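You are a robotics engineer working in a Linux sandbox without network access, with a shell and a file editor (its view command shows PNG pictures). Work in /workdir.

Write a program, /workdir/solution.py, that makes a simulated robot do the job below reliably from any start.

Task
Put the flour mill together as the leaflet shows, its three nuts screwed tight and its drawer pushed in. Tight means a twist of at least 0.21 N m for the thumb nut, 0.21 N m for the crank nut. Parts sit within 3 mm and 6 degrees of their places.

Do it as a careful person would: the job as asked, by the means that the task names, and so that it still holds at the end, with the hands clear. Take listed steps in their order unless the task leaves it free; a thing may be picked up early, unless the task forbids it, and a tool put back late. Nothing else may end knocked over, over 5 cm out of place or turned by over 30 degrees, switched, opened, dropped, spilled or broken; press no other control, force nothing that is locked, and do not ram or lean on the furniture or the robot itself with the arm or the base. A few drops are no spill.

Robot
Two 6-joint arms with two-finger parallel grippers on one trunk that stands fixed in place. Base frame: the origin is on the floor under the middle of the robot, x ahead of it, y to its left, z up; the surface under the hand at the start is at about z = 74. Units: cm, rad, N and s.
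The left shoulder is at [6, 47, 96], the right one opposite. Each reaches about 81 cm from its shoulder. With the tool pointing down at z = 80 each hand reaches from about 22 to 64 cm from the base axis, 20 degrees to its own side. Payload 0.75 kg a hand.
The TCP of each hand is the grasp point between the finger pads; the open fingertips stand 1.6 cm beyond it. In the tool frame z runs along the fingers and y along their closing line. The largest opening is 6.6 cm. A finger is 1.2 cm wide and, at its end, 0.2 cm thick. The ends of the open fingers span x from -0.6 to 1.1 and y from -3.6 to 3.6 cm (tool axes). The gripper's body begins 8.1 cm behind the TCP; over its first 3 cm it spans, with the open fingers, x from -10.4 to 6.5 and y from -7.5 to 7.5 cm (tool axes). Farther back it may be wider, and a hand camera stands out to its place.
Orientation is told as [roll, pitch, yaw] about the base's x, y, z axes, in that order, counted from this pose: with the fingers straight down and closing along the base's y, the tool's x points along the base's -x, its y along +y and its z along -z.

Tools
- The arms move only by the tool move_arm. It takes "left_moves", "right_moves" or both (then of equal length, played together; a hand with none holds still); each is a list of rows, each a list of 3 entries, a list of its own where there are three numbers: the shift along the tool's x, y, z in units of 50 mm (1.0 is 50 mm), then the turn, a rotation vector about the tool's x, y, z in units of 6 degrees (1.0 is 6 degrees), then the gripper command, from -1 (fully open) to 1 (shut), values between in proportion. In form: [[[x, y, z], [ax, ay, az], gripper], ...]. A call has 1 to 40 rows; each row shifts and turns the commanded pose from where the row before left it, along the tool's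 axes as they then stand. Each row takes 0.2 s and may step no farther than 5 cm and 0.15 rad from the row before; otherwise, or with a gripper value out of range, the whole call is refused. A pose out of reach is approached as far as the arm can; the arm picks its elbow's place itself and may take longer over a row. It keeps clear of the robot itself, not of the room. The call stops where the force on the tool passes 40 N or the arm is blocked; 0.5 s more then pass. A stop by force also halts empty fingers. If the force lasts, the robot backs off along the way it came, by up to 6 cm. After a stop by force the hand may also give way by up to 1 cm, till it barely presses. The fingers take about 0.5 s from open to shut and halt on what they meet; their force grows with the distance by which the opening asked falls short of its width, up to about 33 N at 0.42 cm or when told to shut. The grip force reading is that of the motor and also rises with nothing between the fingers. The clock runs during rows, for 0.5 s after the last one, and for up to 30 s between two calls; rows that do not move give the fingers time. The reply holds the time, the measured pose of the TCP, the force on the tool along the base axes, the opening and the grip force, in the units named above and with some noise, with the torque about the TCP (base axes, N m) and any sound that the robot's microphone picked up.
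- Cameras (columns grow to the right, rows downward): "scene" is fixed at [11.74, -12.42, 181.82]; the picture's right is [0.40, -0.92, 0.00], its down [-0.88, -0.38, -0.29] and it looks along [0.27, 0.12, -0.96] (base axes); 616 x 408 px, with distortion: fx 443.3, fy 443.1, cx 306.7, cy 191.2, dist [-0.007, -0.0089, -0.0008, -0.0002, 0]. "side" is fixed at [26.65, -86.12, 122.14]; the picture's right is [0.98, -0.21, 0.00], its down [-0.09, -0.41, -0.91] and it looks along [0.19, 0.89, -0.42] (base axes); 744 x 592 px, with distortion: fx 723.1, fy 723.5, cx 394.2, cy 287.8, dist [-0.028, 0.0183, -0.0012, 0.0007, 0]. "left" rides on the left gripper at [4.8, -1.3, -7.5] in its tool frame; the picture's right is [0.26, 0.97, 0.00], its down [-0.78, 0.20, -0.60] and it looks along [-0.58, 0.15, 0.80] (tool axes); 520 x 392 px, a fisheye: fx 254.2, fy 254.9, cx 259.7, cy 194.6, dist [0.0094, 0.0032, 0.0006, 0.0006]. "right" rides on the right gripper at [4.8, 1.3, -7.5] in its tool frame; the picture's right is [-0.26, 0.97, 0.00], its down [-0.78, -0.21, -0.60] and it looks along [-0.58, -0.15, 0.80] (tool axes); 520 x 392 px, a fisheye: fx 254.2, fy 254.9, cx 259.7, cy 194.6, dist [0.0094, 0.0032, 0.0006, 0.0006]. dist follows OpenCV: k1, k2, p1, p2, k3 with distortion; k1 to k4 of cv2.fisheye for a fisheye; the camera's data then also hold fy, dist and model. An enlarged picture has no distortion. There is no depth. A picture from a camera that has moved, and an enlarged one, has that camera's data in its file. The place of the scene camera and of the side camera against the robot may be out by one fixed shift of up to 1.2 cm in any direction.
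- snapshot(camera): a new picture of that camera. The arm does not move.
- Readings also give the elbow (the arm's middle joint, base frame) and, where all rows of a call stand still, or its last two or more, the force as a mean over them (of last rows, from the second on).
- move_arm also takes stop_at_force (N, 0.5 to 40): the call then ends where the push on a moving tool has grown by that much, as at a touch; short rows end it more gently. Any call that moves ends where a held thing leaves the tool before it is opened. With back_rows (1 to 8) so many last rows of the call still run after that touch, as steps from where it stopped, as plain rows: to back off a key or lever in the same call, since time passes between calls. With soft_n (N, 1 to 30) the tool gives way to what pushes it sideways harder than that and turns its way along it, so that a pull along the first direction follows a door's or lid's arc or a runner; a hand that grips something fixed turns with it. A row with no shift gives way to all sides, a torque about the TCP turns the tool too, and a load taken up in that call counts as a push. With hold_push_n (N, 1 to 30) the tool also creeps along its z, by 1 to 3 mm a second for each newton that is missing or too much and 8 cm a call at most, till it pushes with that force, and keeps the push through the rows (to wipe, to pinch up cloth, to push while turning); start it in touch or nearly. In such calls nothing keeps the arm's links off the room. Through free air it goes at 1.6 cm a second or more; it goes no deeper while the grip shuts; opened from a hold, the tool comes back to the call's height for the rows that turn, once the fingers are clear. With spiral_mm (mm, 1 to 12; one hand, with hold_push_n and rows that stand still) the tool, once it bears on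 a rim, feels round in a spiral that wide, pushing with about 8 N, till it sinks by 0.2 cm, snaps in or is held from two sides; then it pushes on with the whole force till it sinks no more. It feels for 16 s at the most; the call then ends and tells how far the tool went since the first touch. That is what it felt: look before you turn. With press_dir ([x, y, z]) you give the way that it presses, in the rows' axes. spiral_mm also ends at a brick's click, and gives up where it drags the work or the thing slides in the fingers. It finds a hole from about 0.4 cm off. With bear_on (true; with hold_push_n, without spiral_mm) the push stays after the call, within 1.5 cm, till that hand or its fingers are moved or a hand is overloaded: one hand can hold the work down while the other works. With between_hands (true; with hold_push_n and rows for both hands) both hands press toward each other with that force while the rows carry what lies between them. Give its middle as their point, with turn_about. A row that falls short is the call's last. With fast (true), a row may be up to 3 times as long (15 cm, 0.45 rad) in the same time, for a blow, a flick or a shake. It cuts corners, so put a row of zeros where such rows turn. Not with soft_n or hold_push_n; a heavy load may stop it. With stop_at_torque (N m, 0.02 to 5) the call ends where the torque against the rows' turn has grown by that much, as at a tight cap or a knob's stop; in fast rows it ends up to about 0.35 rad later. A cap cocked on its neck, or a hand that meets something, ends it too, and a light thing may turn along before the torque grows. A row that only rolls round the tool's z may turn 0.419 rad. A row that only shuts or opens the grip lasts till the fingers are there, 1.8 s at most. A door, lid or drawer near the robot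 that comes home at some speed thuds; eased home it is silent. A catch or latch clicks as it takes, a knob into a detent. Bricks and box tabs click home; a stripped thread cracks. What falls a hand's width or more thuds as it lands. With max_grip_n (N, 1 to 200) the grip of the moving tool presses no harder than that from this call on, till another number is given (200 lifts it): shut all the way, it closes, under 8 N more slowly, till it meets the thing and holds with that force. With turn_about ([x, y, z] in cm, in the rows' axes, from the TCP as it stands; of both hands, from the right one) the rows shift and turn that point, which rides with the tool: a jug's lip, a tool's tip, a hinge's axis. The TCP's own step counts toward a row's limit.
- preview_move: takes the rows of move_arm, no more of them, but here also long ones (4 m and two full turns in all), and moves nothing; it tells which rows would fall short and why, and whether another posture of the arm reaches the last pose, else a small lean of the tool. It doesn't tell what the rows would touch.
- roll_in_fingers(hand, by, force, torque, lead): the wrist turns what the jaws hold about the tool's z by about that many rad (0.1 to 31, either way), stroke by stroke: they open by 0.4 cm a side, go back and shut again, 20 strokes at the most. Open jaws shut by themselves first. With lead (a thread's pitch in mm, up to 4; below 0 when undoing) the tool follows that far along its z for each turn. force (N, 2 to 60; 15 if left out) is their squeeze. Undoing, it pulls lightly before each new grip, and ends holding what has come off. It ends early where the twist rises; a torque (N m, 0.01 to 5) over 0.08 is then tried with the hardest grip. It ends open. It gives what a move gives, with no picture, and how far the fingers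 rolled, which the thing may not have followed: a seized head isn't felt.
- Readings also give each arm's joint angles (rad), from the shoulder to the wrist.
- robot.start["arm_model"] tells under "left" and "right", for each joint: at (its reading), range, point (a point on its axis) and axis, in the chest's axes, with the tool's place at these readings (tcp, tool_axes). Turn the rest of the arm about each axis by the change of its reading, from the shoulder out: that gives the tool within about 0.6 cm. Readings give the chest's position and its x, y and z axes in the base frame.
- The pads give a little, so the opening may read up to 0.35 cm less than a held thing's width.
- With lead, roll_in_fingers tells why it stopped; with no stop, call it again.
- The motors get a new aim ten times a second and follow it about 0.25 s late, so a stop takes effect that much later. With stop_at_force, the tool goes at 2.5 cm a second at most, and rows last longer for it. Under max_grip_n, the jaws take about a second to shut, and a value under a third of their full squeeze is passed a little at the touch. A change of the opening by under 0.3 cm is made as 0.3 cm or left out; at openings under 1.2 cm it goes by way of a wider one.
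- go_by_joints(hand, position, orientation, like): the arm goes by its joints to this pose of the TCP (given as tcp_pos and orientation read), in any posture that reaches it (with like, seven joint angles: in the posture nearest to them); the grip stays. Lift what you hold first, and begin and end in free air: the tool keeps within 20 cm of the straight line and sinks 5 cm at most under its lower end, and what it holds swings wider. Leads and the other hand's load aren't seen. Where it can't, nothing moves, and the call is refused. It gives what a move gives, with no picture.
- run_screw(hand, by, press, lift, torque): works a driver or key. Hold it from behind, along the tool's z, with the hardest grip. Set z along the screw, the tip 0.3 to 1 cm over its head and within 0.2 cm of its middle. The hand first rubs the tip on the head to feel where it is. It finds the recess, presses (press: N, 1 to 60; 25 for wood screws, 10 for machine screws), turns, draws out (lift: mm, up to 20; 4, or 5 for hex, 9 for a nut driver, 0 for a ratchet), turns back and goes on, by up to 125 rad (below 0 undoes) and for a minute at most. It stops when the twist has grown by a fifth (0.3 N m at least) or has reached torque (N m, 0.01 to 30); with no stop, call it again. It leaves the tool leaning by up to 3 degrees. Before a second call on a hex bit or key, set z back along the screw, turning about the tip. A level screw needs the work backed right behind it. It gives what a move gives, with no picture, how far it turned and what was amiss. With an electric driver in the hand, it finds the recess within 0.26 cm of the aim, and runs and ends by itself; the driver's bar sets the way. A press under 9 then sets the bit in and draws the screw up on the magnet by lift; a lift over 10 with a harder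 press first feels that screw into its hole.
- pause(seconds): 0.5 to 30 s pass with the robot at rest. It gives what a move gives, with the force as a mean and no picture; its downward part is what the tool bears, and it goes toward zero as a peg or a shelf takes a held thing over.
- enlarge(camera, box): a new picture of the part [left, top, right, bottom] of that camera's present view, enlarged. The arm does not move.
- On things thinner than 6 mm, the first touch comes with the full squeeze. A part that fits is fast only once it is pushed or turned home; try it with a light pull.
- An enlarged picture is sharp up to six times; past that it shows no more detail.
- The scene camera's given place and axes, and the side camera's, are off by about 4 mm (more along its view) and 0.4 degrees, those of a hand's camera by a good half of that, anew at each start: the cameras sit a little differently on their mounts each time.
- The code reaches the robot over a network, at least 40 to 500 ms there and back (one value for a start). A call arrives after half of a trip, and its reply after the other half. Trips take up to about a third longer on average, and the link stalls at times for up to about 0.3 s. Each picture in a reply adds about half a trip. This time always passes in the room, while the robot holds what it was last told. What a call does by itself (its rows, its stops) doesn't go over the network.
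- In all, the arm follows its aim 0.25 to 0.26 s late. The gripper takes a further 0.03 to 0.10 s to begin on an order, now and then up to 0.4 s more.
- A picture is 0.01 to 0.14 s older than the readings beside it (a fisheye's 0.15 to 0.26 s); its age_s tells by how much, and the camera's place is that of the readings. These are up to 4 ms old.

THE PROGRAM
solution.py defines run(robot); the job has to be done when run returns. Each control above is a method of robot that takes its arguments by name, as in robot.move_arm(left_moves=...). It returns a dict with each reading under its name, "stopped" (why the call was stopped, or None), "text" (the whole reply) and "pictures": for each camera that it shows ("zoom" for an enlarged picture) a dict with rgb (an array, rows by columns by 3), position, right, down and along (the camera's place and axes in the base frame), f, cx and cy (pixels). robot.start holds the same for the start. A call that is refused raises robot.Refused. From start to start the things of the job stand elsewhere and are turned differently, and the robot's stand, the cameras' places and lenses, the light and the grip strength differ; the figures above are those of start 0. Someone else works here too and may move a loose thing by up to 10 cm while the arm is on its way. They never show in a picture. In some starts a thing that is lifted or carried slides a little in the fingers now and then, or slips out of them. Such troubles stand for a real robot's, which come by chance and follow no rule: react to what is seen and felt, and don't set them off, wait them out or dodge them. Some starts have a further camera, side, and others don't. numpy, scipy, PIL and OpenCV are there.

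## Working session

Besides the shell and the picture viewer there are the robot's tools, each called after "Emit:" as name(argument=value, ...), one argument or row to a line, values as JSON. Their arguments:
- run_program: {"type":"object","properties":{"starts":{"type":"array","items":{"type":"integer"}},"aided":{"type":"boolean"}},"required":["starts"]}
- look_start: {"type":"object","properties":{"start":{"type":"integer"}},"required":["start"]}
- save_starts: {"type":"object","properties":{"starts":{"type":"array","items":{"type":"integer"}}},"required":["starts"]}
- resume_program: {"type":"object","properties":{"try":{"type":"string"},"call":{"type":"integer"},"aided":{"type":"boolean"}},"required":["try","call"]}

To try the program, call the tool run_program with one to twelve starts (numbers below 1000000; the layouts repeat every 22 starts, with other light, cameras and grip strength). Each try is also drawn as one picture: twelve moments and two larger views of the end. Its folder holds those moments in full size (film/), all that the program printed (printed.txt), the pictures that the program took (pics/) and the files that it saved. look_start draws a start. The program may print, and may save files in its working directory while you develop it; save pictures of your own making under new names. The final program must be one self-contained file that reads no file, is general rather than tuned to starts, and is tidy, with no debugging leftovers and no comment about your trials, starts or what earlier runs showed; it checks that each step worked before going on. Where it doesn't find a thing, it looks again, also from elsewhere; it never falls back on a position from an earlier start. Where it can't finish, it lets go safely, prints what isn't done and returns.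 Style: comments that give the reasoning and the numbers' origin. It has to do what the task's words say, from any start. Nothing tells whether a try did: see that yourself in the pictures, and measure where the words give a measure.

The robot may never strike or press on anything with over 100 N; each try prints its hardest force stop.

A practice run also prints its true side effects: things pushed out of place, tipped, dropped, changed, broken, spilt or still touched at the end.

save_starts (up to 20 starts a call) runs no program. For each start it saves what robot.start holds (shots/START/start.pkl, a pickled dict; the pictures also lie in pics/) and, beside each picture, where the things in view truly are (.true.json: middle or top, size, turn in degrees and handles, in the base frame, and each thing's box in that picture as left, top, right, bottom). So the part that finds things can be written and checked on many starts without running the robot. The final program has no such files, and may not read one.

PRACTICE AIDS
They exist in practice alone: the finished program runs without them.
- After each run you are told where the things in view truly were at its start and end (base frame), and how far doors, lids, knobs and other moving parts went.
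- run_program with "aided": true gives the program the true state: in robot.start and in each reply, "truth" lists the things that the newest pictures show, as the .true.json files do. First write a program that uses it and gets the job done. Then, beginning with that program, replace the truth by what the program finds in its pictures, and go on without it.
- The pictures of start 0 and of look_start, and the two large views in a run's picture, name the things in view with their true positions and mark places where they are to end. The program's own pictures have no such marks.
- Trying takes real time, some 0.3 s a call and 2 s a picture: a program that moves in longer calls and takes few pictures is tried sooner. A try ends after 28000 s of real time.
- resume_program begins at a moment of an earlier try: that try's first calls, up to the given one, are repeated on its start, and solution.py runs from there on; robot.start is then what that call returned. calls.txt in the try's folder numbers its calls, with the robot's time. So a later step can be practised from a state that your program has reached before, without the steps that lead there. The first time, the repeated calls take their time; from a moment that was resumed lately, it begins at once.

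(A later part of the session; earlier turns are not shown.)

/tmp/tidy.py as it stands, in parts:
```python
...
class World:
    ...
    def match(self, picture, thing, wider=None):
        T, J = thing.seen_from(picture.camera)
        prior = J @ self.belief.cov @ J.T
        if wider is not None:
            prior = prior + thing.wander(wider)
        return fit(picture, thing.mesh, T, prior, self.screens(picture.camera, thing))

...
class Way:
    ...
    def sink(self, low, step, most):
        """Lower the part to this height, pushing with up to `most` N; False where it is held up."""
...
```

```bash
cd /workdir; python3 - <<'E'
import glob,re,math
rows=[]
for f in sorted(glob.glob('runs/050_*/log.txt')+glob.glob('runs/049_*/printed.txt')):
    st=None
    for l in open(f):
        if l.startswith('#####'): st=l[6:22]
        if l.startswith('  aside'): st='aside'
        if l.startswith('  gate'): st=(st or '')[:16]
        m=re.match(r'      (sink.*push \d+|wiggle) \[(.*?)\]',l)
        if m:
            d=[float(x) for x in m[2].split()]; r=math.hypot(*d[:2])
            if r>0.45: print(f[5:16],st,l.strip()[:90])
E
```

```text
050_start68 hopper clock 606 sink 11.70 -> 11.35 push 2 [-0.46  0.13 11.06] [0.33 1.02 0.18] [-0.6, -3.5, -1.4]
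050_start70 first spacer clo sink 6.62 -> 5.12 push 0 [0.62 0.2  6.12] [-0.5  -1.07  0.05] [2.5, -1.8, 7.0]
050_start70 first spacer clo sink 6.12 -> 4.62 push 0 [0.65 0.98 5.01] [-0.01 -0.62  1.  ] [2.3, 0.2, 4.0]
050_start70 first spacer clo sink 5.01 -> 3.51 push 0 [1.02 0.84 4.78] [-0.41 -1.62  1.04] [2.9, -0.3, 9.4]
050_start70 first spacer clo sink 4.78 -> 3.28 push 2 [1.12 0.74 4.74] [-1.22 -1.54  1.23] [4.9, -0.8, 12.4]
050_start70 first spacer clo sink 4.74 -> 3.24 push 3 [1.09 0.68 4.73] [-2.   -1.31  1.8 ] [6.9, -2.9, 12.9]
050_start70 first spacer clo sink 4.73 -> 3.23 push 4 [1.06 0.64 4.73] [-2.41 -1.03  2.22] [4.1, 1.1, 13.4]
050_start70 first spacer clo sink 4.73 -> 3.23 push 6 [1.01 0.6  4.72] [-2.99 -0.66  2.55] [6.7, -1.5, 15.3]
050_start70 first spacer clo wiggle [0.22 1.46 4.23] [0.04 0.86 1.97]
050_start70 first spacer clo sink 4.23 -> 2.73 push 0 [0.93 1.98 3.26] [ 0.23 -0.15  1.99] [-1.6, 6.9, 6.4]
050_start70 first spacer clo sink 3.26 -> 1.76 push 0 [1.18 2.04 2.64] [-0.28 -0.52  2.33] [0.8, 5.1, 6.7]
050_start70 first spacer clo sink 2.64 -> 1.14 push 0 [1.4  2.13 2.33] [-0.69 -1.07  2.75] [0.1, 6.5, 10.1]
050_start70 first spacer clo sink 2.33 -> 0.83 push 2 [1.47 2.32 1.77] [-1.28 -0.75  3.56] [0.4, 7.9, 10.3]
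050_start70 first spacer clo sink 1.77 -> 0.27 push 2 [1.64 2.56 1.26] [-1.34 -0.98  3.9 ] [1.9, 7.4, 11.6]
050_start70 first spacer clo sink 1.26 -> 0.10 push 2 [1.54 2.68 0.92] [-1.42 -0.42  4.34] [-6.9, 17.0, 9.2]
050_start70 first spacer clo sink 0.92 -> 0.10 push 3 [1.06 2.7  0.27] [-1.7   0.55  4.64] [-3.4, 14.0, 6.7]
050_start77 second spacer cl sink 6.46 -> 4.96 push 0 [0.6  0.08 5.74] [-0.09 -1.54 -0.  ] [10.6, -11.0, 6.9]
050_start77 second spacer cl sink 5.74 -> 4.24 push 0 [0.81 0.12 5.31] [-0.32 -2.06 -0.05] [11.5, -11.4, 9.6]
050_start77 second spacer cl sink 5.31 -> 3.81 push 2 [0.85 0.11 5.17] [-0.76 -2.08  0.34] [7.4, -5.0, 5.9]
050_start77 second spacer cl sink 5.17 -> 3.67 push 3 [0.83 0.26 4.89] [-0.57 -2.07  0.44] [16.0, -14.1, 11.0]
050_start77 second spacer cl sink 4.89 -> 3.39 push 4 [0.44 0.58 3.67] [-0.7  -0.57  0.62] [4.8, -2.3, 4.0]
050_start77 second spacer cl sink 3.67 -> 2.17 push 4 [0.46 0.55 2.7 ] [-0.72 -0.75  0.82] [10.2, -8.5, 7.2]
050_start77 second spacer cl sink 2.70 -> 1.20 push 4 [0.42 0.55 1.77] [-0.64 -0.63  0.82] [8.3, -8.1, 8.3]
050_start77 second spacer cl sink 1.77 -> 0.27 push 4 [0.55 0.55 1.59] [-0.54 -1.08  0.66] [5.6, -4.3, 14.8]
050_start77 second spacer cl sink 1.59 -> 0.10 push 6 [0.55 0.56 1.59] [-0.63 -1.25  0.58] [8.4, -5.6, 17.2]
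050_start77 second spacer cl wiggle [0.17 0.61 1.6 ] [-0.12  0.08  0.67]
050_start77 second spacer cl sink 1.99 -> 0.49 push 0 [0.99 0.06 2.98] [-1.34 -2.39  0.35] [14.0, -16.1, 2.2]
050_start77 second spacer cl sink 2.98 -> 1.48 push 2 [0.68 0.03 2.72] [-1.48 -1.41  0.4 ] [9.3, -8.0, 6.4]
050_start77 second spacer cl sink 2.72 -> 1.22 push 3 [0.68 0.03 2.62] [-1.78 -1.52  0.71] [9.4, -7.9, 8.2]
050_start77 second spacer cl sink 2.62 -> 1.12 push 4 [0.48 0.08 2.13] [-1.8  -0.76  1.15] [8.1, -6.0, 8.8]
050_start77 second spacer cl sink 2.13 -> 0.63 push 4 [0.6  0.2  1.69] [-2.29 -1.07  1.42] [13.1, -12.2, 8.4]
050_start80 aside sink 9.46 -> 7.96 push 6 [-0.03 -0.47  7.41] [-2.37  0.97 -0.83] [4.1, 5.4, 4.5]
050_start80 aside sink 7.41 -> 5.91 push 6 [-0.04 -0.46  5.77] [-1.92  1.35 -1.13] [4.7, 4.0, 6.8]
050_start80 aside sink 5.77 -> 4.27 push 6 [-0.07 -0.45  4.22] [-1.99  1.55 -1.47] [1.6, 0.6, 7.0]
050_start80 aside sink 4.22 -> 2.72 push 6 [-0.05 -0.5   2.2 ] [-2.23  1.59 -1.81] [3.9, 4.6, 4.0]
050_start80 aside sink 2.20 -> 0.70 push 6 [-0.05 -0.47  0.46] [-2.04  2.07 -1.9 ] [2.8, 4.0, 5.4]
050_start81 cone burr clock  sink 10.25 -> 8.75 push 0 [ 0.49  0.22 10.19] [ 0.74 -1.6  -0.27] [5.7, -6.8, 11.9]
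050_start81 cone burr clock  sink 10.15 -> 8.65 push 6 [-0.52 -0.33  7.39] [-2.49  1.88  0.81] [0.4, 0.4, 2.5]
050_start81 cone burr clock  sink 7.39 -> 5.89 push 6 [-0.78 -0.44  4.27] [-2.49  2.5   0.99] [1.6, -1.5, 1.3]
050_start81 cone burr clock  sink 4.27 -> 3.20 push 6 [-0.72 -0.33  1.64] [-2.51  2.25  1.24] [1.7, -1.2, 2.1]
050_start86 spindle clock 13 wiggle [ 0.14 -0.52  0.96] [-1.14 -0.76  0.55]
050_start86 aside wiggle [-0.55  0.08 10.61] [ 0.08  1.13 -0.24]
```

```bash
cd /workdir; ls; wc -l src/*.py; ls runs | tail -5; cat src/10_math.py src/20_mesh.py
```

```text
data
dev
logs
pics
runs
shots
solution.py
src
src_b049
src_old
start0
   135 src/10_math.py
   117 src/20_mesh.py
   193 src/30_vision.py
   159 src/40_shapes.py
    89 src/45_belief.py
   292 src/50_arm.py
   230 src/60_world.py
   124 src/70_paths.py
   129 src/75_parts.py
   230 src/80_hands.py
   321 src/81_find.py
   153 src/82_plan.py
   131 src/85_nuts.py
   149 src/87_crank.py
   154 src/88_base.py
   243 src/90_job.py
  2849 total
050_start82
050_start85
050_start86
050_start87
051_start85
import collections
import contextlib
import functools
import itertools
import math

import cv2
import numpy as np
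from scipy.spatial import ConvexHull, cKDTree

# ---------------------------------------------------------------------------
# Poses: 4 x 4 matrices, in cm and rad
# ---------------------------------------------------------------------------

DEG = math.pi / 180
UP = np.array([0.0, 0.0, 1.0])
FINGERS_DOWN = np.diag([-1.0, 1.0, -1.0])  # the tool's axes at roll = pitch = yaw = 0
TABLE = 74.0                               # the table top's height, from the task


def norm(v):
    return float(np.linalg.norm(v))


def unit(v):
    v = np.asarray(v, float)
    return v / np.maximum(np.linalg.norm(v, axis=-1, keepdims=True), 1e-12)


def wrap(angle, period=2 * math.pi):
    return (angle + period / 2) % period - period / 2


def rot(vector):
    return cv2.Rodrigues(np.asarray(vector, float))[0]


def rot_vector(R):
    sine = np.array([R[2, 1] - R[1, 2], R[0, 2] - R[2, 0], R[1, 0] - R[0, 1]]) / 2
    cosine = (R[0, 0] + R[1, 1] + R[2, 2] - 1) / 2
    if cosine < -0.9:
        return cv2.Rodrigues(np.ascontiguousarray(R[:3, :3]))[0].ravel()
    size = norm(sine)
    return sine if size < 1e-9 else sine * (math.atan2(size, cosine) / size)


def pose(place=(0, 0, 0), R=None):
    T = np.eye(4)
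    T[:3, 3] = place
    if R is not None:
        T[:3, :3] = R
    return T


def flat(x, y, z, yaw=0.0):
    """The pose of something that stands upright."""
    return pose((x, y, z), rot((0, 0, yaw)))


def inverse(T):
    return pose(-T[:3, :3].T @ T[:3, 3], T[:3, :3].T)


def twist(six):
    """Shift and rotation vector as a pose."""
    return pose(six[:3], rot(six[3:]))


def untwist(T):
    return np.concatenate([T[:3, 3], rot_vector(T)])


def apply(T, points):
    return np.asarray(points, float) @ T[:3, :3].T + T[:3, 3]


def shifted(T, by):
    return pose(T[:3, 3] + by, T[:3, :3])


def between(A, B, share):
    """The pose that lies this share of the straight way from A to B."""
    turn = rot_vector(A[:3, :3].T @ B[:3, :3])
    return pose(A[:3, 3] + share * (B[:3, 3] - A[:3, 3]), A[:3, :3] @ rot(share * turn))


def yaw_of(T):
    return math.atan2(T[1, 0] - T[0, 1], T[0, 0] + T[1, 1])


def lean_of(T):
    return math.acos(min(1.0, max(-1.0, T[2, 2])))


def tool_axes(heading, tilt, roll=0.0):
    """Fingers down, then swung out by `tilt` toward `heading`; they close level."""
    return rot((0, 0, heading)) @ rot((0, -tilt, 0)) @ FINGERS_DOWN @ rot((0, 0, roll))


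def from_rpy(rpy):
    return rot((0, 0, rpy[2])) @ rot((0, rpy[1], 0)) @ rot((rpy[0], 0, 0)) @ FINGERS_DOWN


def to_rpy(R):
    R = R[:3, :3] @ FINGERS_DOWN
    return [math.atan2(R[2, 1], R[2, 2]), -math.asin(min(1.0, max(-1.0, R[2, 0]))),
            math.atan2(R[1, 0], R[0, 0])]



def adjoint(T):
    """Takes a twist in a child's axes to its parent's, T being the child's pose there."""
    (x, y, z), R = T[:3, 3], T[:3, :3]
    A = np.zeros((6, 6))
    A[:3, :3] = A[3:, 3:] = R
    A[:3, 3:] = np.array([[0, -z, y], [z, 0, -x], [-y, x, 0]]) @ R
    return A


def spun(T, angle):
    """The pose turned about its own z."""
    return T @ flat(0, 0, 0, angle)


def raised(T, by):
    return shifted(T, by * UP)


def sigmas(shift, turn):
    """Six standard deviations; each half is given as one number or three, the turns in degrees."""
    return np.concatenate([np.broadcast_to(shift, 3), np.broadcast_to(turn, 3) * DEG])


class Trouble(Exception):
    """A step cannot go on as it was planned."""

# ---------------------------------------------------------------------------
# Meshes: what a thing hides, and which of its edges a camera can see
# ---------------------------------------------------------------------------

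def circle(radius, x=0.0, y=0.0, n=32):
    """A polygon with the circle's mean radius, so that its outline has no bias."""
    a = np.arange(n) * 2 * math.pi / n
    radius = radius * (1 + math.pi ** 2 / (3 * n * n))
    return np.c_[x + radius * np.cos(a), y + radius * np.sin(a)]


def rectangle(width, depth, corner=0.0, x=0.0, y=0.0):
    points = []
    for k, (sx, sy) in enumerate(((1, 1), (-1, 1), (-1, -1), (1, -1))):
        for a in (k + np.linspace(0, 1, 5 if corner else 1)) * math.pi / 2:
            points.append((x + sx * (width / 2 - corner) + corner * math.cos(a),
                           y + sy * (depth / 2 - corner) + corner * math.sin(a)))
    return np.array(points)


def at_height(outline, z):
    return np.c_[outline, np.full(len(outline), float(z))]


class Mesh:
    """Triangles, and edges with the normals of the two faces that meet there."""

    def __init__(self):
        self.triangles = np.zeros((0, 3, 3))
        self.edges = np.zeros((0, 4, 3))   # start, end, normal, normal
        self.crease = np.zeros(0, bool)    # shows also where it is not part of the outline

    def _add_edges(self, a, b, n0, n1, crease):
        keep = np.linalg.norm(a - b, axis=-1) > 1e-6
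        self.edges = np.concatenate([self.edges, np.stack([a, b, n0, n1], -2)[keep]])
        self.crease = np.concatenate([self.crease, np.broadcast_to(crease, keep.shape)[keep]])

    def loft(self, rings, place=None, creases=True, edges=True):
        """A skin over counter-clockwise rings, listed from the underside up and over the top."""
        P = np.array(rings, float)
        if place is not None:
            P = apply(place, P)
        Q = np.roll(P, -1, 1)
        normal = unit(np.cross(Q[1:] - P[:-1], P[1:] - Q[:-1]))
        new = np.concatenate([np.stack([P[:-1], Q[:-1], Q[1:]], 2).reshape(-1, 3, 3),
                              np.stack([P[:-1], Q[1:], P[1:]], 2).reshape(-1, 3, 3)])
        area = np.linalg.norm(np.cross(new[:, 1] - new[:, 0], new[:, 2] - new[:, 0]), axis=1)
        self.triangles = np.concatenate([self.triangles, new[area > 1e-8]])
        if edges:
            for a, b, n0, n1 in ((P[1:-1], Q[1:-1], normal[:-1], normal[1:]),
                                 (P[:-1], P[1:], np.roll(normal, 1, 1), normal)):
                sharp = (n0 * n1).sum(-1) < math.cos(32 * DEG)
                self._add_edges(a, b, n0, n1, sharp & creases)
        return self

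    def lathe(self, profile, x=0.0, y=0.0, n=32, **how):
        """A turned part from its (radius, height) profile."""
        return self.loft([at_height(circle(r, x, y, n), z) for r, z in profile], **how)

    def prism(self, outline, low, high, bevel=0.0, **how):
        middle = outline.mean(0) + 0 * outline
        levels = [(outline, low), (outline, high)]
        if bevel:
            along = unit(np.roll(outline, -1, 0) - np.roll(outline, 1, 0))
            inner = outline - bevel * np.c_[along[:, 1], -along[:, 0]]
            levels = [(inner, low), (outline, low + bevel), (outline, high - bevel), (inner, high)]
        return self.loft([at_height(*level) for level in [(middle, low)] + levels + [(middle, high)]], **how)

    def lines(self, starts, ends, normal):
        """Edges that lie in a face with this normal."""
        normal = np.tile(np.asarray(normal, float), (len(starts), 1))
        self._add_edges(np.asarray(starts, float), np.asarray(ends, float), normal, normal, True)
        return self

    def mark(self, outline, z):
        """The rim of a hole in a face that looks up."""
        rim = at_height(outline, z)
        return self.lines(rim, np.roll(rim, -1, 0), UP)

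    def hull(self, points):
        """A convex lump that only hides things."""
        points = np.asarray(points, float)
        shell = ConvexHull(points)
        new = points[shell.simplices]
        inward = (np.cross(new[:, 1] - new[:, 0], new[:, 2] - new[:, 0]) * shell.equations[:, :3]).sum(1) < 0
        new[inward] = new[inward][:, ::-1]
        self.triangles = np.concatenate([self.triangles, new])
        return self

    def joined(self, other, T):
        """A new mesh of this one and of another that has the pose T in its axes."""
        mesh = Mesh()
        mesh.triangles = np.concatenate([self.triangles, apply(T, other.triangles)])
        edges = np.concatenate([apply(T, other.edges[:, :2]), other.edges[:, 2:] @ T[:3, :3].T], 1)
        mesh.edges, mesh.crease = np.concatenate([self.edges, edges]), np.concatenate([self.crease, other.crease])
        return mesh

    def middle(self):
        return (self.triangles.min((0, 1)) + self.triangles.max((0, 1))) / 2

    def radius(self):
        return float(np.linalg.norm(self.triangles - self.middle, axis=-1).max())

    def cloud(self, spacing=0.6):
        """Points all over the surface, about this far apart."""
        points = []
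        for a, b, c in self.triangles:
            n, m = (int(norm(side) / spacing * 1.5) + 2 for side in (b - a, c - a))
            u, v = (g.ravel() for g in np.meshgrid(np.linspace(0, 1, n), np.linspace(0, 1, m)))
            inside = u + v <= 1.001
            points.append(a + np.outer(u[inside], b - a) + np.outer(v[inside], c - a))
        points = np.concatenate(points)
        return points[np.unique(np.round(points / spacing), axis=0, return_index=True)[1]]
```

```bash
cd /workdir; cat src/30_vision.py src/40_shapes.py
```

```text
# ---------------------------------------------------------------------------
# Pictures: finding a mesh's edges in them
# ---------------------------------------------------------------------------

class Picture:
    """One picture with its lens. Points are given in the camera's own axes."""

    def __init__(self, data):
        self.rgb = np.asarray(data["rgb"])[..., :3]
        self.height, self.width = self.rgb.shape[:2]
        self.f, self.fy = data["f"], data.get("fy", data["f"])
        self.centre = np.array([data["cx"], data["cy"]])
        self.model, self.dist = data.get("model"), data.get("dist")
        u, _, v = np.linalg.svd(np.array([data["right"], data["down"], data["along"]], float).T)
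        self.told = pose(data["position"], u @ v)
        # The root evens out the contrast of black and of bright parts.
        self.tone = np.sqrt(self.rgb.astype(np.float32) + 12)
        self._blurred, self._fields = {}, {}

    def project(self, points):
        x, y, z = np.moveaxis(np.asarray(points, float), -1, 0)
        k = self.dist
        if self.model == "fisheye":
            r = np.maximum(np.hypot(x, y), 1e-9)
            t = np.arctan2(r, z)
            scale = t * (1 + k[0] * t ** 2 + k[1] * t ** 4 + k[2] * t ** 6 + k[3] * t ** 8) / r
            x, y = x * scale, y * scale
        else:
            z = np.maximum(z, 1e-3)
            x, y = x / z, y / z
            if k is not None:
                r2 = np.minimum(x * x + y * y, 1.5)
                g = 1 + k[0] * r2 + k[1] * r2 ** 2 + k[4] * r2 ** 3
                x, y = (x * g + 2 * k[2] * x * y + k[3] * (r2 + 2 * x * x),
                        y * g + k[2] * (r2 + 2 * y * y) + 2 * k[3] * x * y)
        return np.stack([self.f * x, self.fy * y], -1) + self.centre

    def ray(self, pixels):
        pixels = np.asarray(pixels, float)
        aim = pixels
        for _ in range(6):
            x, y = np.moveaxis((aim - self.centre) / (self.f, self.fy), -1, 0)
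            if self.model == "fisheye":
                t = np.maximum(np.hypot(x, y), 1e-9)
                ray = np.stack([x * np.sin(t) / t, y * np.sin(t) / t, np.cos(t)], -1)
            else:
                ray = unit(np.stack([x, y, np.ones_like(x)], -1))
            aim = aim + pixels - self.project(ray)
        return ray

    def holds(self, pixels, margin=3):
        inside = ((pixels >= margin) & (pixels <= (self.width - 1 - margin, self.height - 1 - margin))).all(-1)
        if self.model == "fisheye":  # beyond 64 degrees lies the lens's dark rim
            inside &= np.linalg.norm(pixels - self.centre, axis=-1) < 1.12 * self.f
        return inside

    def blurred(self, sigma):
        if sigma not in self._blurred:
            self._blurred[sigma] = cv2.GaussianBlur(self.tone, (0, 0), sigma)
        return self._blurred[sigma]

    def fields(self, shrink):
        """For eight directions, how clearly an edge runs across each at each pixel (0 to 1)."""
        if shrink not in self._fields:
            size = (self.width // shrink, self.height // shrink)
            small = cv2.resize(self.tone[:size[1] * shrink, :size[0] * shrink], size, interpolation=cv2.INTER_AREA)
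            small = cv2.GaussianBlur(small, (0, 0), 0.8)
            gx, gy = cv2.Sobel(small, cv2.CV_32F, 1, 0, scale=1 / 8), cv2.Sobel(small, cv2.CV_32F, 0, 1, scale=1 / 8)
            xx, xy, yy = (gx * gx).mean(2), (gx * gy).mean(2), (gy * gy).mean(2)
            power = xx + yy + 1e-9
            strength = power / (power + 0.01 + 2 * np.median(power))
            layers = []
            for a in np.arange(8) * math.pi / 8:
                share = (xx * math.cos(a) ** 2 + xy * math.sin(2 * a) + yy * math.sin(a) ** 2) / power
                layer = strength * share ** 6
                # What is as strong all around is texture, not an edge.
                layers.append(cv2.GaussianBlur(layer, (0, 0), 0.7) - 0.7 * cv2.blur(layer, (11, 11)))
            self._fields[shrink] = layers
        return self._fields[shrink]

    def edges_across(self, pixels, normals, reach):
        """Along each normal: the offsets of the picture's edges, and their clearness (0 if none)."""
        stride = max(1.0, reach / 14)
        steps = np.arange(-int(reach / stride) - 2, int(reach / stride) + 3) * stride
        tangents = np.c_[-normals[:, 1], normals[:, 0]]
        grid = (pixels[:, None, None] + steps[None, :, None, None] * normals[:, None, None]
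                + (np.arange(-2, 3) * 1.5 * stride ** 0.5)[None, None, :, None] * tangents[:, None, None])
        grid = grid.astype(np.float32).reshape(len(pixels), -1, 2)
        strip = cv2.remap(self.blurred(round(0.7 * stride, 1)), grid, None, cv2.INTER_LINEAR,
                          borderMode=cv2.BORDER_REPLICATE).reshape(len(pixels), len(steps), 5, 3)
        profile = strip.mean(2)
        across = np.linalg.norm(profile[:, 2:] - profile[:, :-2], axis=-1) / 2
        along = np.linalg.norm(strip[:, 1:-1, 3:].sum(2) - strip[:, 1:-1, :2].sum(2), axis=-1) / 9
        before, here, after = across[:, :-2], across[:, 1:-1], across[:, 2:]
        floor = max(0.05, 2.5 * np.quantile(across, 0.3))
        peak = (here >= before) & (here > after) & (here > floor) & (here > 1.8 * along[:, 1:-1] * stride ** 0.5)
        offsets = steps[2:-2] + stride * 0.5 * (before - after) / np.minimum(before - 2 * here + after, -1e-6)
        return np.where(peak, offsets, 0.0), np.where(peak, here ** 2 / (here ** 2 + 6 * floor ** 2), 0.0)


def hidden(points, triangles, slack=0.12):
    """Which points lie behind one of the triangles; all in the camera's axes."""
    normal = np.cross(triangles[:, 1] - triangles[:, 0], triangles[:, 2] - triangles[:, 0])
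    level = (normal * triangles[:, 0]).sum(1)
    facing = (level < 0) & (triangles[:, :, 2].max(1) > 0.5)
    triangles, normal, level = triangles[facing], normal[facing], level[facing]
    result = np.zeros(len(points), bool)
    if not len(points) or not len(triangles):
        return result
    spots = (points[:, :2] / points[:, 2:]).astype(np.float32)
    corners = (triangles[:, :, :2] / np.maximum(triangles[:, :, 2:], 1e-3)).astype(np.float32)
    low, high = corners.min(1), corners.max(1)
    near = np.flatnonzero((high >= spots.min(0)).all(1) & (low <= spots.max(0)).all(1))
    x, y = spots[:, :1], spots[:, 1:]
    i, j = np.nonzero((x >= low[near, 0]) & (x <= high[near, 0]) & (y >= low[near, 1]) & (y <= high[near, 1]))
    j = near[j]
    sides = np.cross(triangles, np.roll(triangles, -1, 1))
    inside = (np.einsum("nk,nsk->ns", points[i], sides[j]) < 0).all(1)
    i, j = i[inside], j[inside]
    share = level[j] / np.minimum((normal[j] * points[i]).sum(1), -1e-12)
    result[i[(1 - share) * np.linalg.norm(points[i], axis=1) > slack]] = True
    return result


def outline(picture, mesh, T, screens=None, spacing=6.0, most=700, margin=3):
    """Points on the mesh's visible edges, with the edges' directions, in the mesh's own axes.

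    T is the mesh's pose in the camera's axes, `screens` are other things' triangles there.
    """
    a, b, n0, n1 = np.moveaxis(mesh.edges, 1, 0)
    sight = unit(inverse(T)[:3, 3] - (a + b) / 2)
    f0, f1 = (n0 * sight).sum(1), (n1 * sight).sum(1)
    shown = (f0 * f1 < 0) | (mesh.crease & (np.minimum(f0, f1) > 0.03))
    a, b = a[shown], b[shown]
    ends = apply(T, np.stack([a, b]))
    length = np.linalg.norm(unit(ends[0]) - unit(ends[1]), axis=1) * picture.f
    total = np.cumsum(length)
    if not len(total) or total[-1] < spacing:
        return np.zeros((0, 3)), np.zeros((0, 3))
    marks = np.arange(spacing / 2, total[-1], spacing)
    k = np.searchsorted(total, marks)
    points = b[k] + ((total[k] - marks) / length[k])[:, None] * (a[k] - b[k])
    seen = apply(T, points)
    keep = np.flatnonzero((seen[:, 2] > 1.0) & picture.holds(picture.project(seen), margin))
    if len(keep) > 2 * most:
        keep = keep[np.linspace(0, len(keep) - 1, 2 * most).astype(int)]
    own = apply(T, mesh.triangles)
    keep = keep[~hidden(seen[keep], own if screens is None else np.concatenate([own, screens]))]
    return points[keep], unit(b[k] - a[k])[keep]


def in_picture(picture, T, points, directions):
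    """The points' pixels, and their edges' normals there."""
    pixels = picture.project(apply(T, points))
    along = unit(picture.project(apply(T, points + 0.01 * directions)) - pixels)
    return pixels, np.c_[-along[:, 1], along[:, 0]]


def slide(layers, pixels, reach, shrink):
    """The mean of each point's layer under it, for each shift of up to `reach` pixels in steps of `shrink`."""
    height, width = layers[0].shape
    n = int(reach / shrink) + 1
    sums = np.zeros((2 * n + 1, 2 * n + 1), np.float32)
    for (x, y), layer in zip(np.round((pixels + 0.5) / shrink - 0.5).astype(int).tolist(), layers):
        x0, x1, y0, y1 = max(x - n, 0), min(x + n + 1, width), max(y - n, 0), min(y + n + 1, height)
        if x0 < x1 and y0 < y1:
            sums[y0 - y + n:y1 - y + n, x0 - x + n:x1 - x + n] += layer[y0:y1, x0:x1]
    return sums / len(pixels), np.arange(-n, n + 1) * float(shrink)


def slide_scores(picture, pixels, normals, reach, shrink):
    """How well the edges match the picture's for each shift."""
    fields = picture.fields(shrink)
    kinds = np.round(np.arctan2(normals[:, 1], normals[:, 0]) * 8 / math.pi).astype(int) % 8
    return slide([fields[kind] for kind in kinds], pixels, reach, shrink)


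def pixel_slopes(picture, T, points, normals):
    """How far each point moves along its normal in the picture for a twist of the mesh."""
    seen = apply(T, points)
    pixels = picture.project(seen)
    slope = np.stack([((picture.project(seen + 1e-3 * T[:3, k]) - pixels) * normals).sum(1)
                      for k in range(3)], 1) / 1e-3
    return np.c_[slope, np.cross(points, slope)]


def snap(offsets, clearness, moved, sigma):
    """For each point the likely offset of its edge in the picture, and how sure that match is."""
    weights = clearness * np.exp(-0.5 * ((offsets - moved[:, None]) / sigma) ** 2)
    total = weights.sum(1)
    return (weights * offsets).sum(1) / np.maximum(total, 1e-9), total / (total + 0.15)

# ---------------------------------------------------------------------------
# Shapes. The sizes (cm) were measured in enlarged pictures of the kit and of
# the hand. A part's origin is on its axis, at its foot.
# ---------------------------------------------------------------------------

STUD_X, STUD_TOP, PLATE_TOP = 5.6, 19.0, 6.8
CRANK_ARM, CRANK_FOOT = 9.55, 18.45


def base_mesh():
    """The studs stand on the x axis; the drawer's opening faces -y."""
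    mesh = Mesh().prism(rectangle(17, 12.4, 0.4), 0, 1.2, bevel=0.12, creases=False)
    mesh.prism(rectangle(15, 11.2, 0.4), 5.8, PLATE_TOP)
    mesh.prism(rectangle(6.1, 0.8, y=4.8), 1.2, 5.8, edges=False)
    for side in (-1, 1):
        mesh.prism(rectangle(3.96, 10.4, x=side * 5.02), 1.2, 5.8)
        mesh.lathe([(0.3, PLATE_TOP), (0.3, STUD_TOP - 0.2), (0.17, STUD_TOP), (0, STUD_TOP)],
                   side * STUD_X, n=20, creases=False)
        mesh.mark(rectangle(1.75, 0.6, y=side * 1.78), PLATE_TOP)
    return mesh.mark(circle(0.83), PLATE_TOP)


def bushing_mesh():
    return Mesh().lathe([(0.53, 0), (0.745, 0), (0.8, 0.055), (0.8, 1.05), (1.3, 1.05), (1.3, 1.82),
                         (1.22, 1.9), (0.61, 1.9), (0.53, 1.82), (0.53, 0)])


def spindle_mesh():
    mesh = Mesh().lathe([(0, 0), (0.4, 0), (0.5, 0.1), (0.5, 1.8), (1.0, 1.8), (1.0, 2.37), (0, 2.37)], n=24)
    mesh.prism(rectangle(1.1, 1.1), 2.37, 4.8)
    mesh.lathe([(0.495, 4.8), (0.495, 12.6), (0, 12.6)], n=24)
    mesh.prism(rectangle(0.62, 0.62), 12.6, 14.37)
    return mesh.lathe([(0.29, 14.37), (0.29, 15.3), (0.17, 15.5), (0, 15.5)], n=20, creases=False)


def burr_mesh():
    """The cone's flutes are smoothed over."""
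    mesh = Mesh().lathe([(0.7, 0), (1.97, 0), (2.08, 0.4), (1.48, 1.93), (1.2, 2.15)], creases=False)
    return mesh.lathe([(1.21, 2.15), (1.2, 2.15), (1.2, 3.2), (0.7, 3.2)]).mark(rectangle(1.165, 1.165), 3.2)


def housing_mesh():
    middle, end = 2.72, 1.15
    a = math.acos((middle - end) / STUD_X)
    arcs = [(STUD_X, end, np.linspace(-a, a, 9)), (0, middle, np.linspace(a, math.pi - a, 5))]
    half = np.concatenate([np.c_[x + r * np.cos(t), r * np.sin(t)] for x, r, t in arcs])
    flange = np.concatenate([half, -half])
    bore = 2.25 * unit(flange)
    mesh = Mesh().loft([at_height(*level) for level in ((bore, 0), (flange, 0), (flange, 0.76), (bore, 0.76))])
    mesh.lathe([(2.9, 0.76), (2.9, 4.6), (2.28, 4.6), (2.28, 0)], n=40)
    for side in (-1, 1):
        mesh.mark(circle(0.37, side * STUD_X, n=20), 0.76)
    return mesh


def hopper_mesh():
    return Mesh().lathe([(1.85, 0), (2.2, 0), (2.2, 0.68), (2.68, 0.68), (2.68, 2.3), (4.4, 4.7), (4.4, 5.3),
                         (4.15, 5.3), (4.15, 4.8), (1.85, 1.7), (1.85, 0)], n=48)


def spacer_mesh():
    return Mesh().lathe([(0.35, 0), (0.8, 0), (0.8, 8.8), (0.35, 8.8), (0.35, 0)], n=24)


def bridge_mesh():
    mesh = Mesh().prism(rectangle(13.8, 3, 0.5), 0, 1)
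    for x, r in ((-STUD_X, 0.355), (0, 0.83), (STUD_X, 0.355)):
        mesh.mark(circle(r, x, n=24), 1)
    return mesh


def crank_mesh():
    """The hub is at the origin, the knob on the x axis."""
    mesh = Mesh().lathe([(0, 0), (1.08, 0), (1.08, 1.8), (0, 1.8)]).mark(rectangle(0.72, 0.72), 1.8)
    mesh.prism(rectangle(CRANK_ARM - 1.2, 1.3, x=CRANK_ARM / 2 + 0.1), 1.15, 1.69)
    mesh.lathe([(0, 0), (0.875, 0), (0.875, 1.8), (0, 1.8)], CRANK_ARM, n=24)
    return mesh.lathe([(0.65, 1.8), (0.93, 3.04), (1.3, 4.03), (1.3, 5.14), (1.09, 5.41), (0.65, 5.8), (0, 5.8)],
                      CRANK_ARM, n=24, creases=False)


def thumb_nut_mesh():
    return Mesh().lathe([(0.33, 0), (0.77, 0), (0.77, 0.5), (1.4, 0.5), (1.4, 1.42), (1.32, 1.5),
                         (0.41, 1.5), (0.33, 1.42), (0.33, 0)])


def crank_nut_mesh():
    a = np.arange(48) * 2 * math.pi / 48
    star = (1.5 - 0.058 * (1 - np.cos(8 * a)))[:, None] * np.c_[np.cos(a), np.sin(a)]
    mesh = Mesh().lathe([(0, 0), (0.885, 0), (0.885, 1.38)])
    return mesh.loft([at_height(star * k, z) for k, z in
                      ((0, 1.38), (1, 1.38), (1, 2.4), (0.92, 2.52), (0.35, 2.7), (0, 2.7))], creases=False)


def drawer_mesh():
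    """The knob points along -y; the origin is under the middle of the whole length."""
    outer, inner = rectangle(5.8, 9.09, y=1.505), rectangle(4.86, 8.62, y=1.27)
    mesh = Mesh().loft([at_height(*level) for level in
                        ((0 * outer, 0), (outer, 0), (outer, 4.19), (inner, 4.19), (inner, 0.49), (0 * inner, 0.49))])
    mesh.prism(rectangle(6.8, 0.77, y=-3.425), 0, 4.4)
    return mesh.lathe([(0.48, 0), (0.48, 0.9), (1.0, 1.17), (1.0, 2.22), (0, 2.22)], n=24,
                      place=pose((0, -3.81, 2.4), rot((math.pi / 2, 0, 0))))


def board_mesh():
    return Mesh().prism(rectangle(25, 22, 0.4), 0, 2.0, bevel=0.1, creases=False)


def leaflet_mesh():
    """An A3 sheet that faces -y and leans back on its stand."""
    return Mesh().prism(rectangle(42, 29.7), 0, 0.1, place=pose((0, 0, 13.65), rot((60 * DEG, 0, 0))))


# A finger's cross sections: z, least x, greatest x, and its back's distance from half the gap.
FINGER = [(-8.1, -1.86, 1.98, 2.58), (-6.0, -1.82, 1.95, 2.56), (-5.75, -2.35, 2.42, 2.56),
          (-5.3, -2.58, 2.69, 2.65), (-4.8, -2.42, 2.76, 2.56), (-4.0, -2.13, 2.01, 2.42),
          (-3.0, -1.77, 1.75, 2.19), (-2.0, -1.415, 1.554, 1.748), (1.554, -0.133, 0.847, 0.185)]
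TIP, PAD_X, WIDEST = 1.554, 0.33, 6.6
CORNER = (0.847, 0, TIP)           # the corner of the fingertips that is lowest when the hand is tilted


@functools.lru_cache(40)
def finger_mesh(gap, edges_from=-9.0):
    """Both fingers. Their inner faces fall back by 1 in 10 from the tips and have a three-cornered window."""
    mesh = Mesh()
    for side in (1, -1):
        def face(z):
            return side * (gap / 2 - 0.01 + 0.1 * (TIP - max(z, -6.0)))
        rings = []
        for z, a, b, back in FINGER:
            low, high = sorted((face(z), side * (gap / 2 + back)))
            rings.append(at_height(np.array([(b, high), (a, high), (a, low), (b, low)]), z))
        mesh.loft([0 * rings[0] + rings[0].mean(0)] + rings + [0 * rings[-1] + rings[-1].mean(0)], creases=False)
        mesh.lines([(0.236, face(-0.19), -0.19)] * 2, [(-0.408, face(-2), -2), (0.579, face(-2), -2)], (0, -side, 0))
    keep = mesh.edges[:, :2, 2].min(1) > edges_from
    mesh.edges, mesh.crease = mesh.edges[keep], mesh.crease[keep]
    return mesh


@functools.lru_cache(40)
def finger_cloud(gap):
    return finger_mesh(gap).cloud(0.45)


def block(xs, ys, zs):
    return [(x, y, z) for x in xs for y in ys for z in zs]


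# The robot's stand has a shelf under the shoulders: its front edge and its top, measured in the cameras' pictures.
SHELF_X, SHELF_Z = 18.3, 83.4
SHELF = Mesh().hull(block((0, SHELF_X), (-60, 60), (SHELF_Z - 3, SHELF_Z)))


def palm_mesh(camera_y):
    """The rail, the motor, the camera on its stick and the bracket opposite it."""
    return (Mesh().hull(block((-2.6, 2.9), (-7.5, 7.5), (-11, -8.1)))
            .hull(block((-3, 2.5), (-2.6, 2.6), (-20, -11)))
            .hull(block((4.4, 6.6), (camera_y - 1.2, camera_y + 1.2), (-9.3, -6.7)))
            .hull(block((2.9, 4.4), (camera_y - 0.5, camera_y + 0.5), (-9.3, -8.1)))
            .hull(block((-10.6, -6), (-2.4, 2.4), (-14, -8.9)) + block((-3,), (-1.5, 1.5), (-13, -11))))
```

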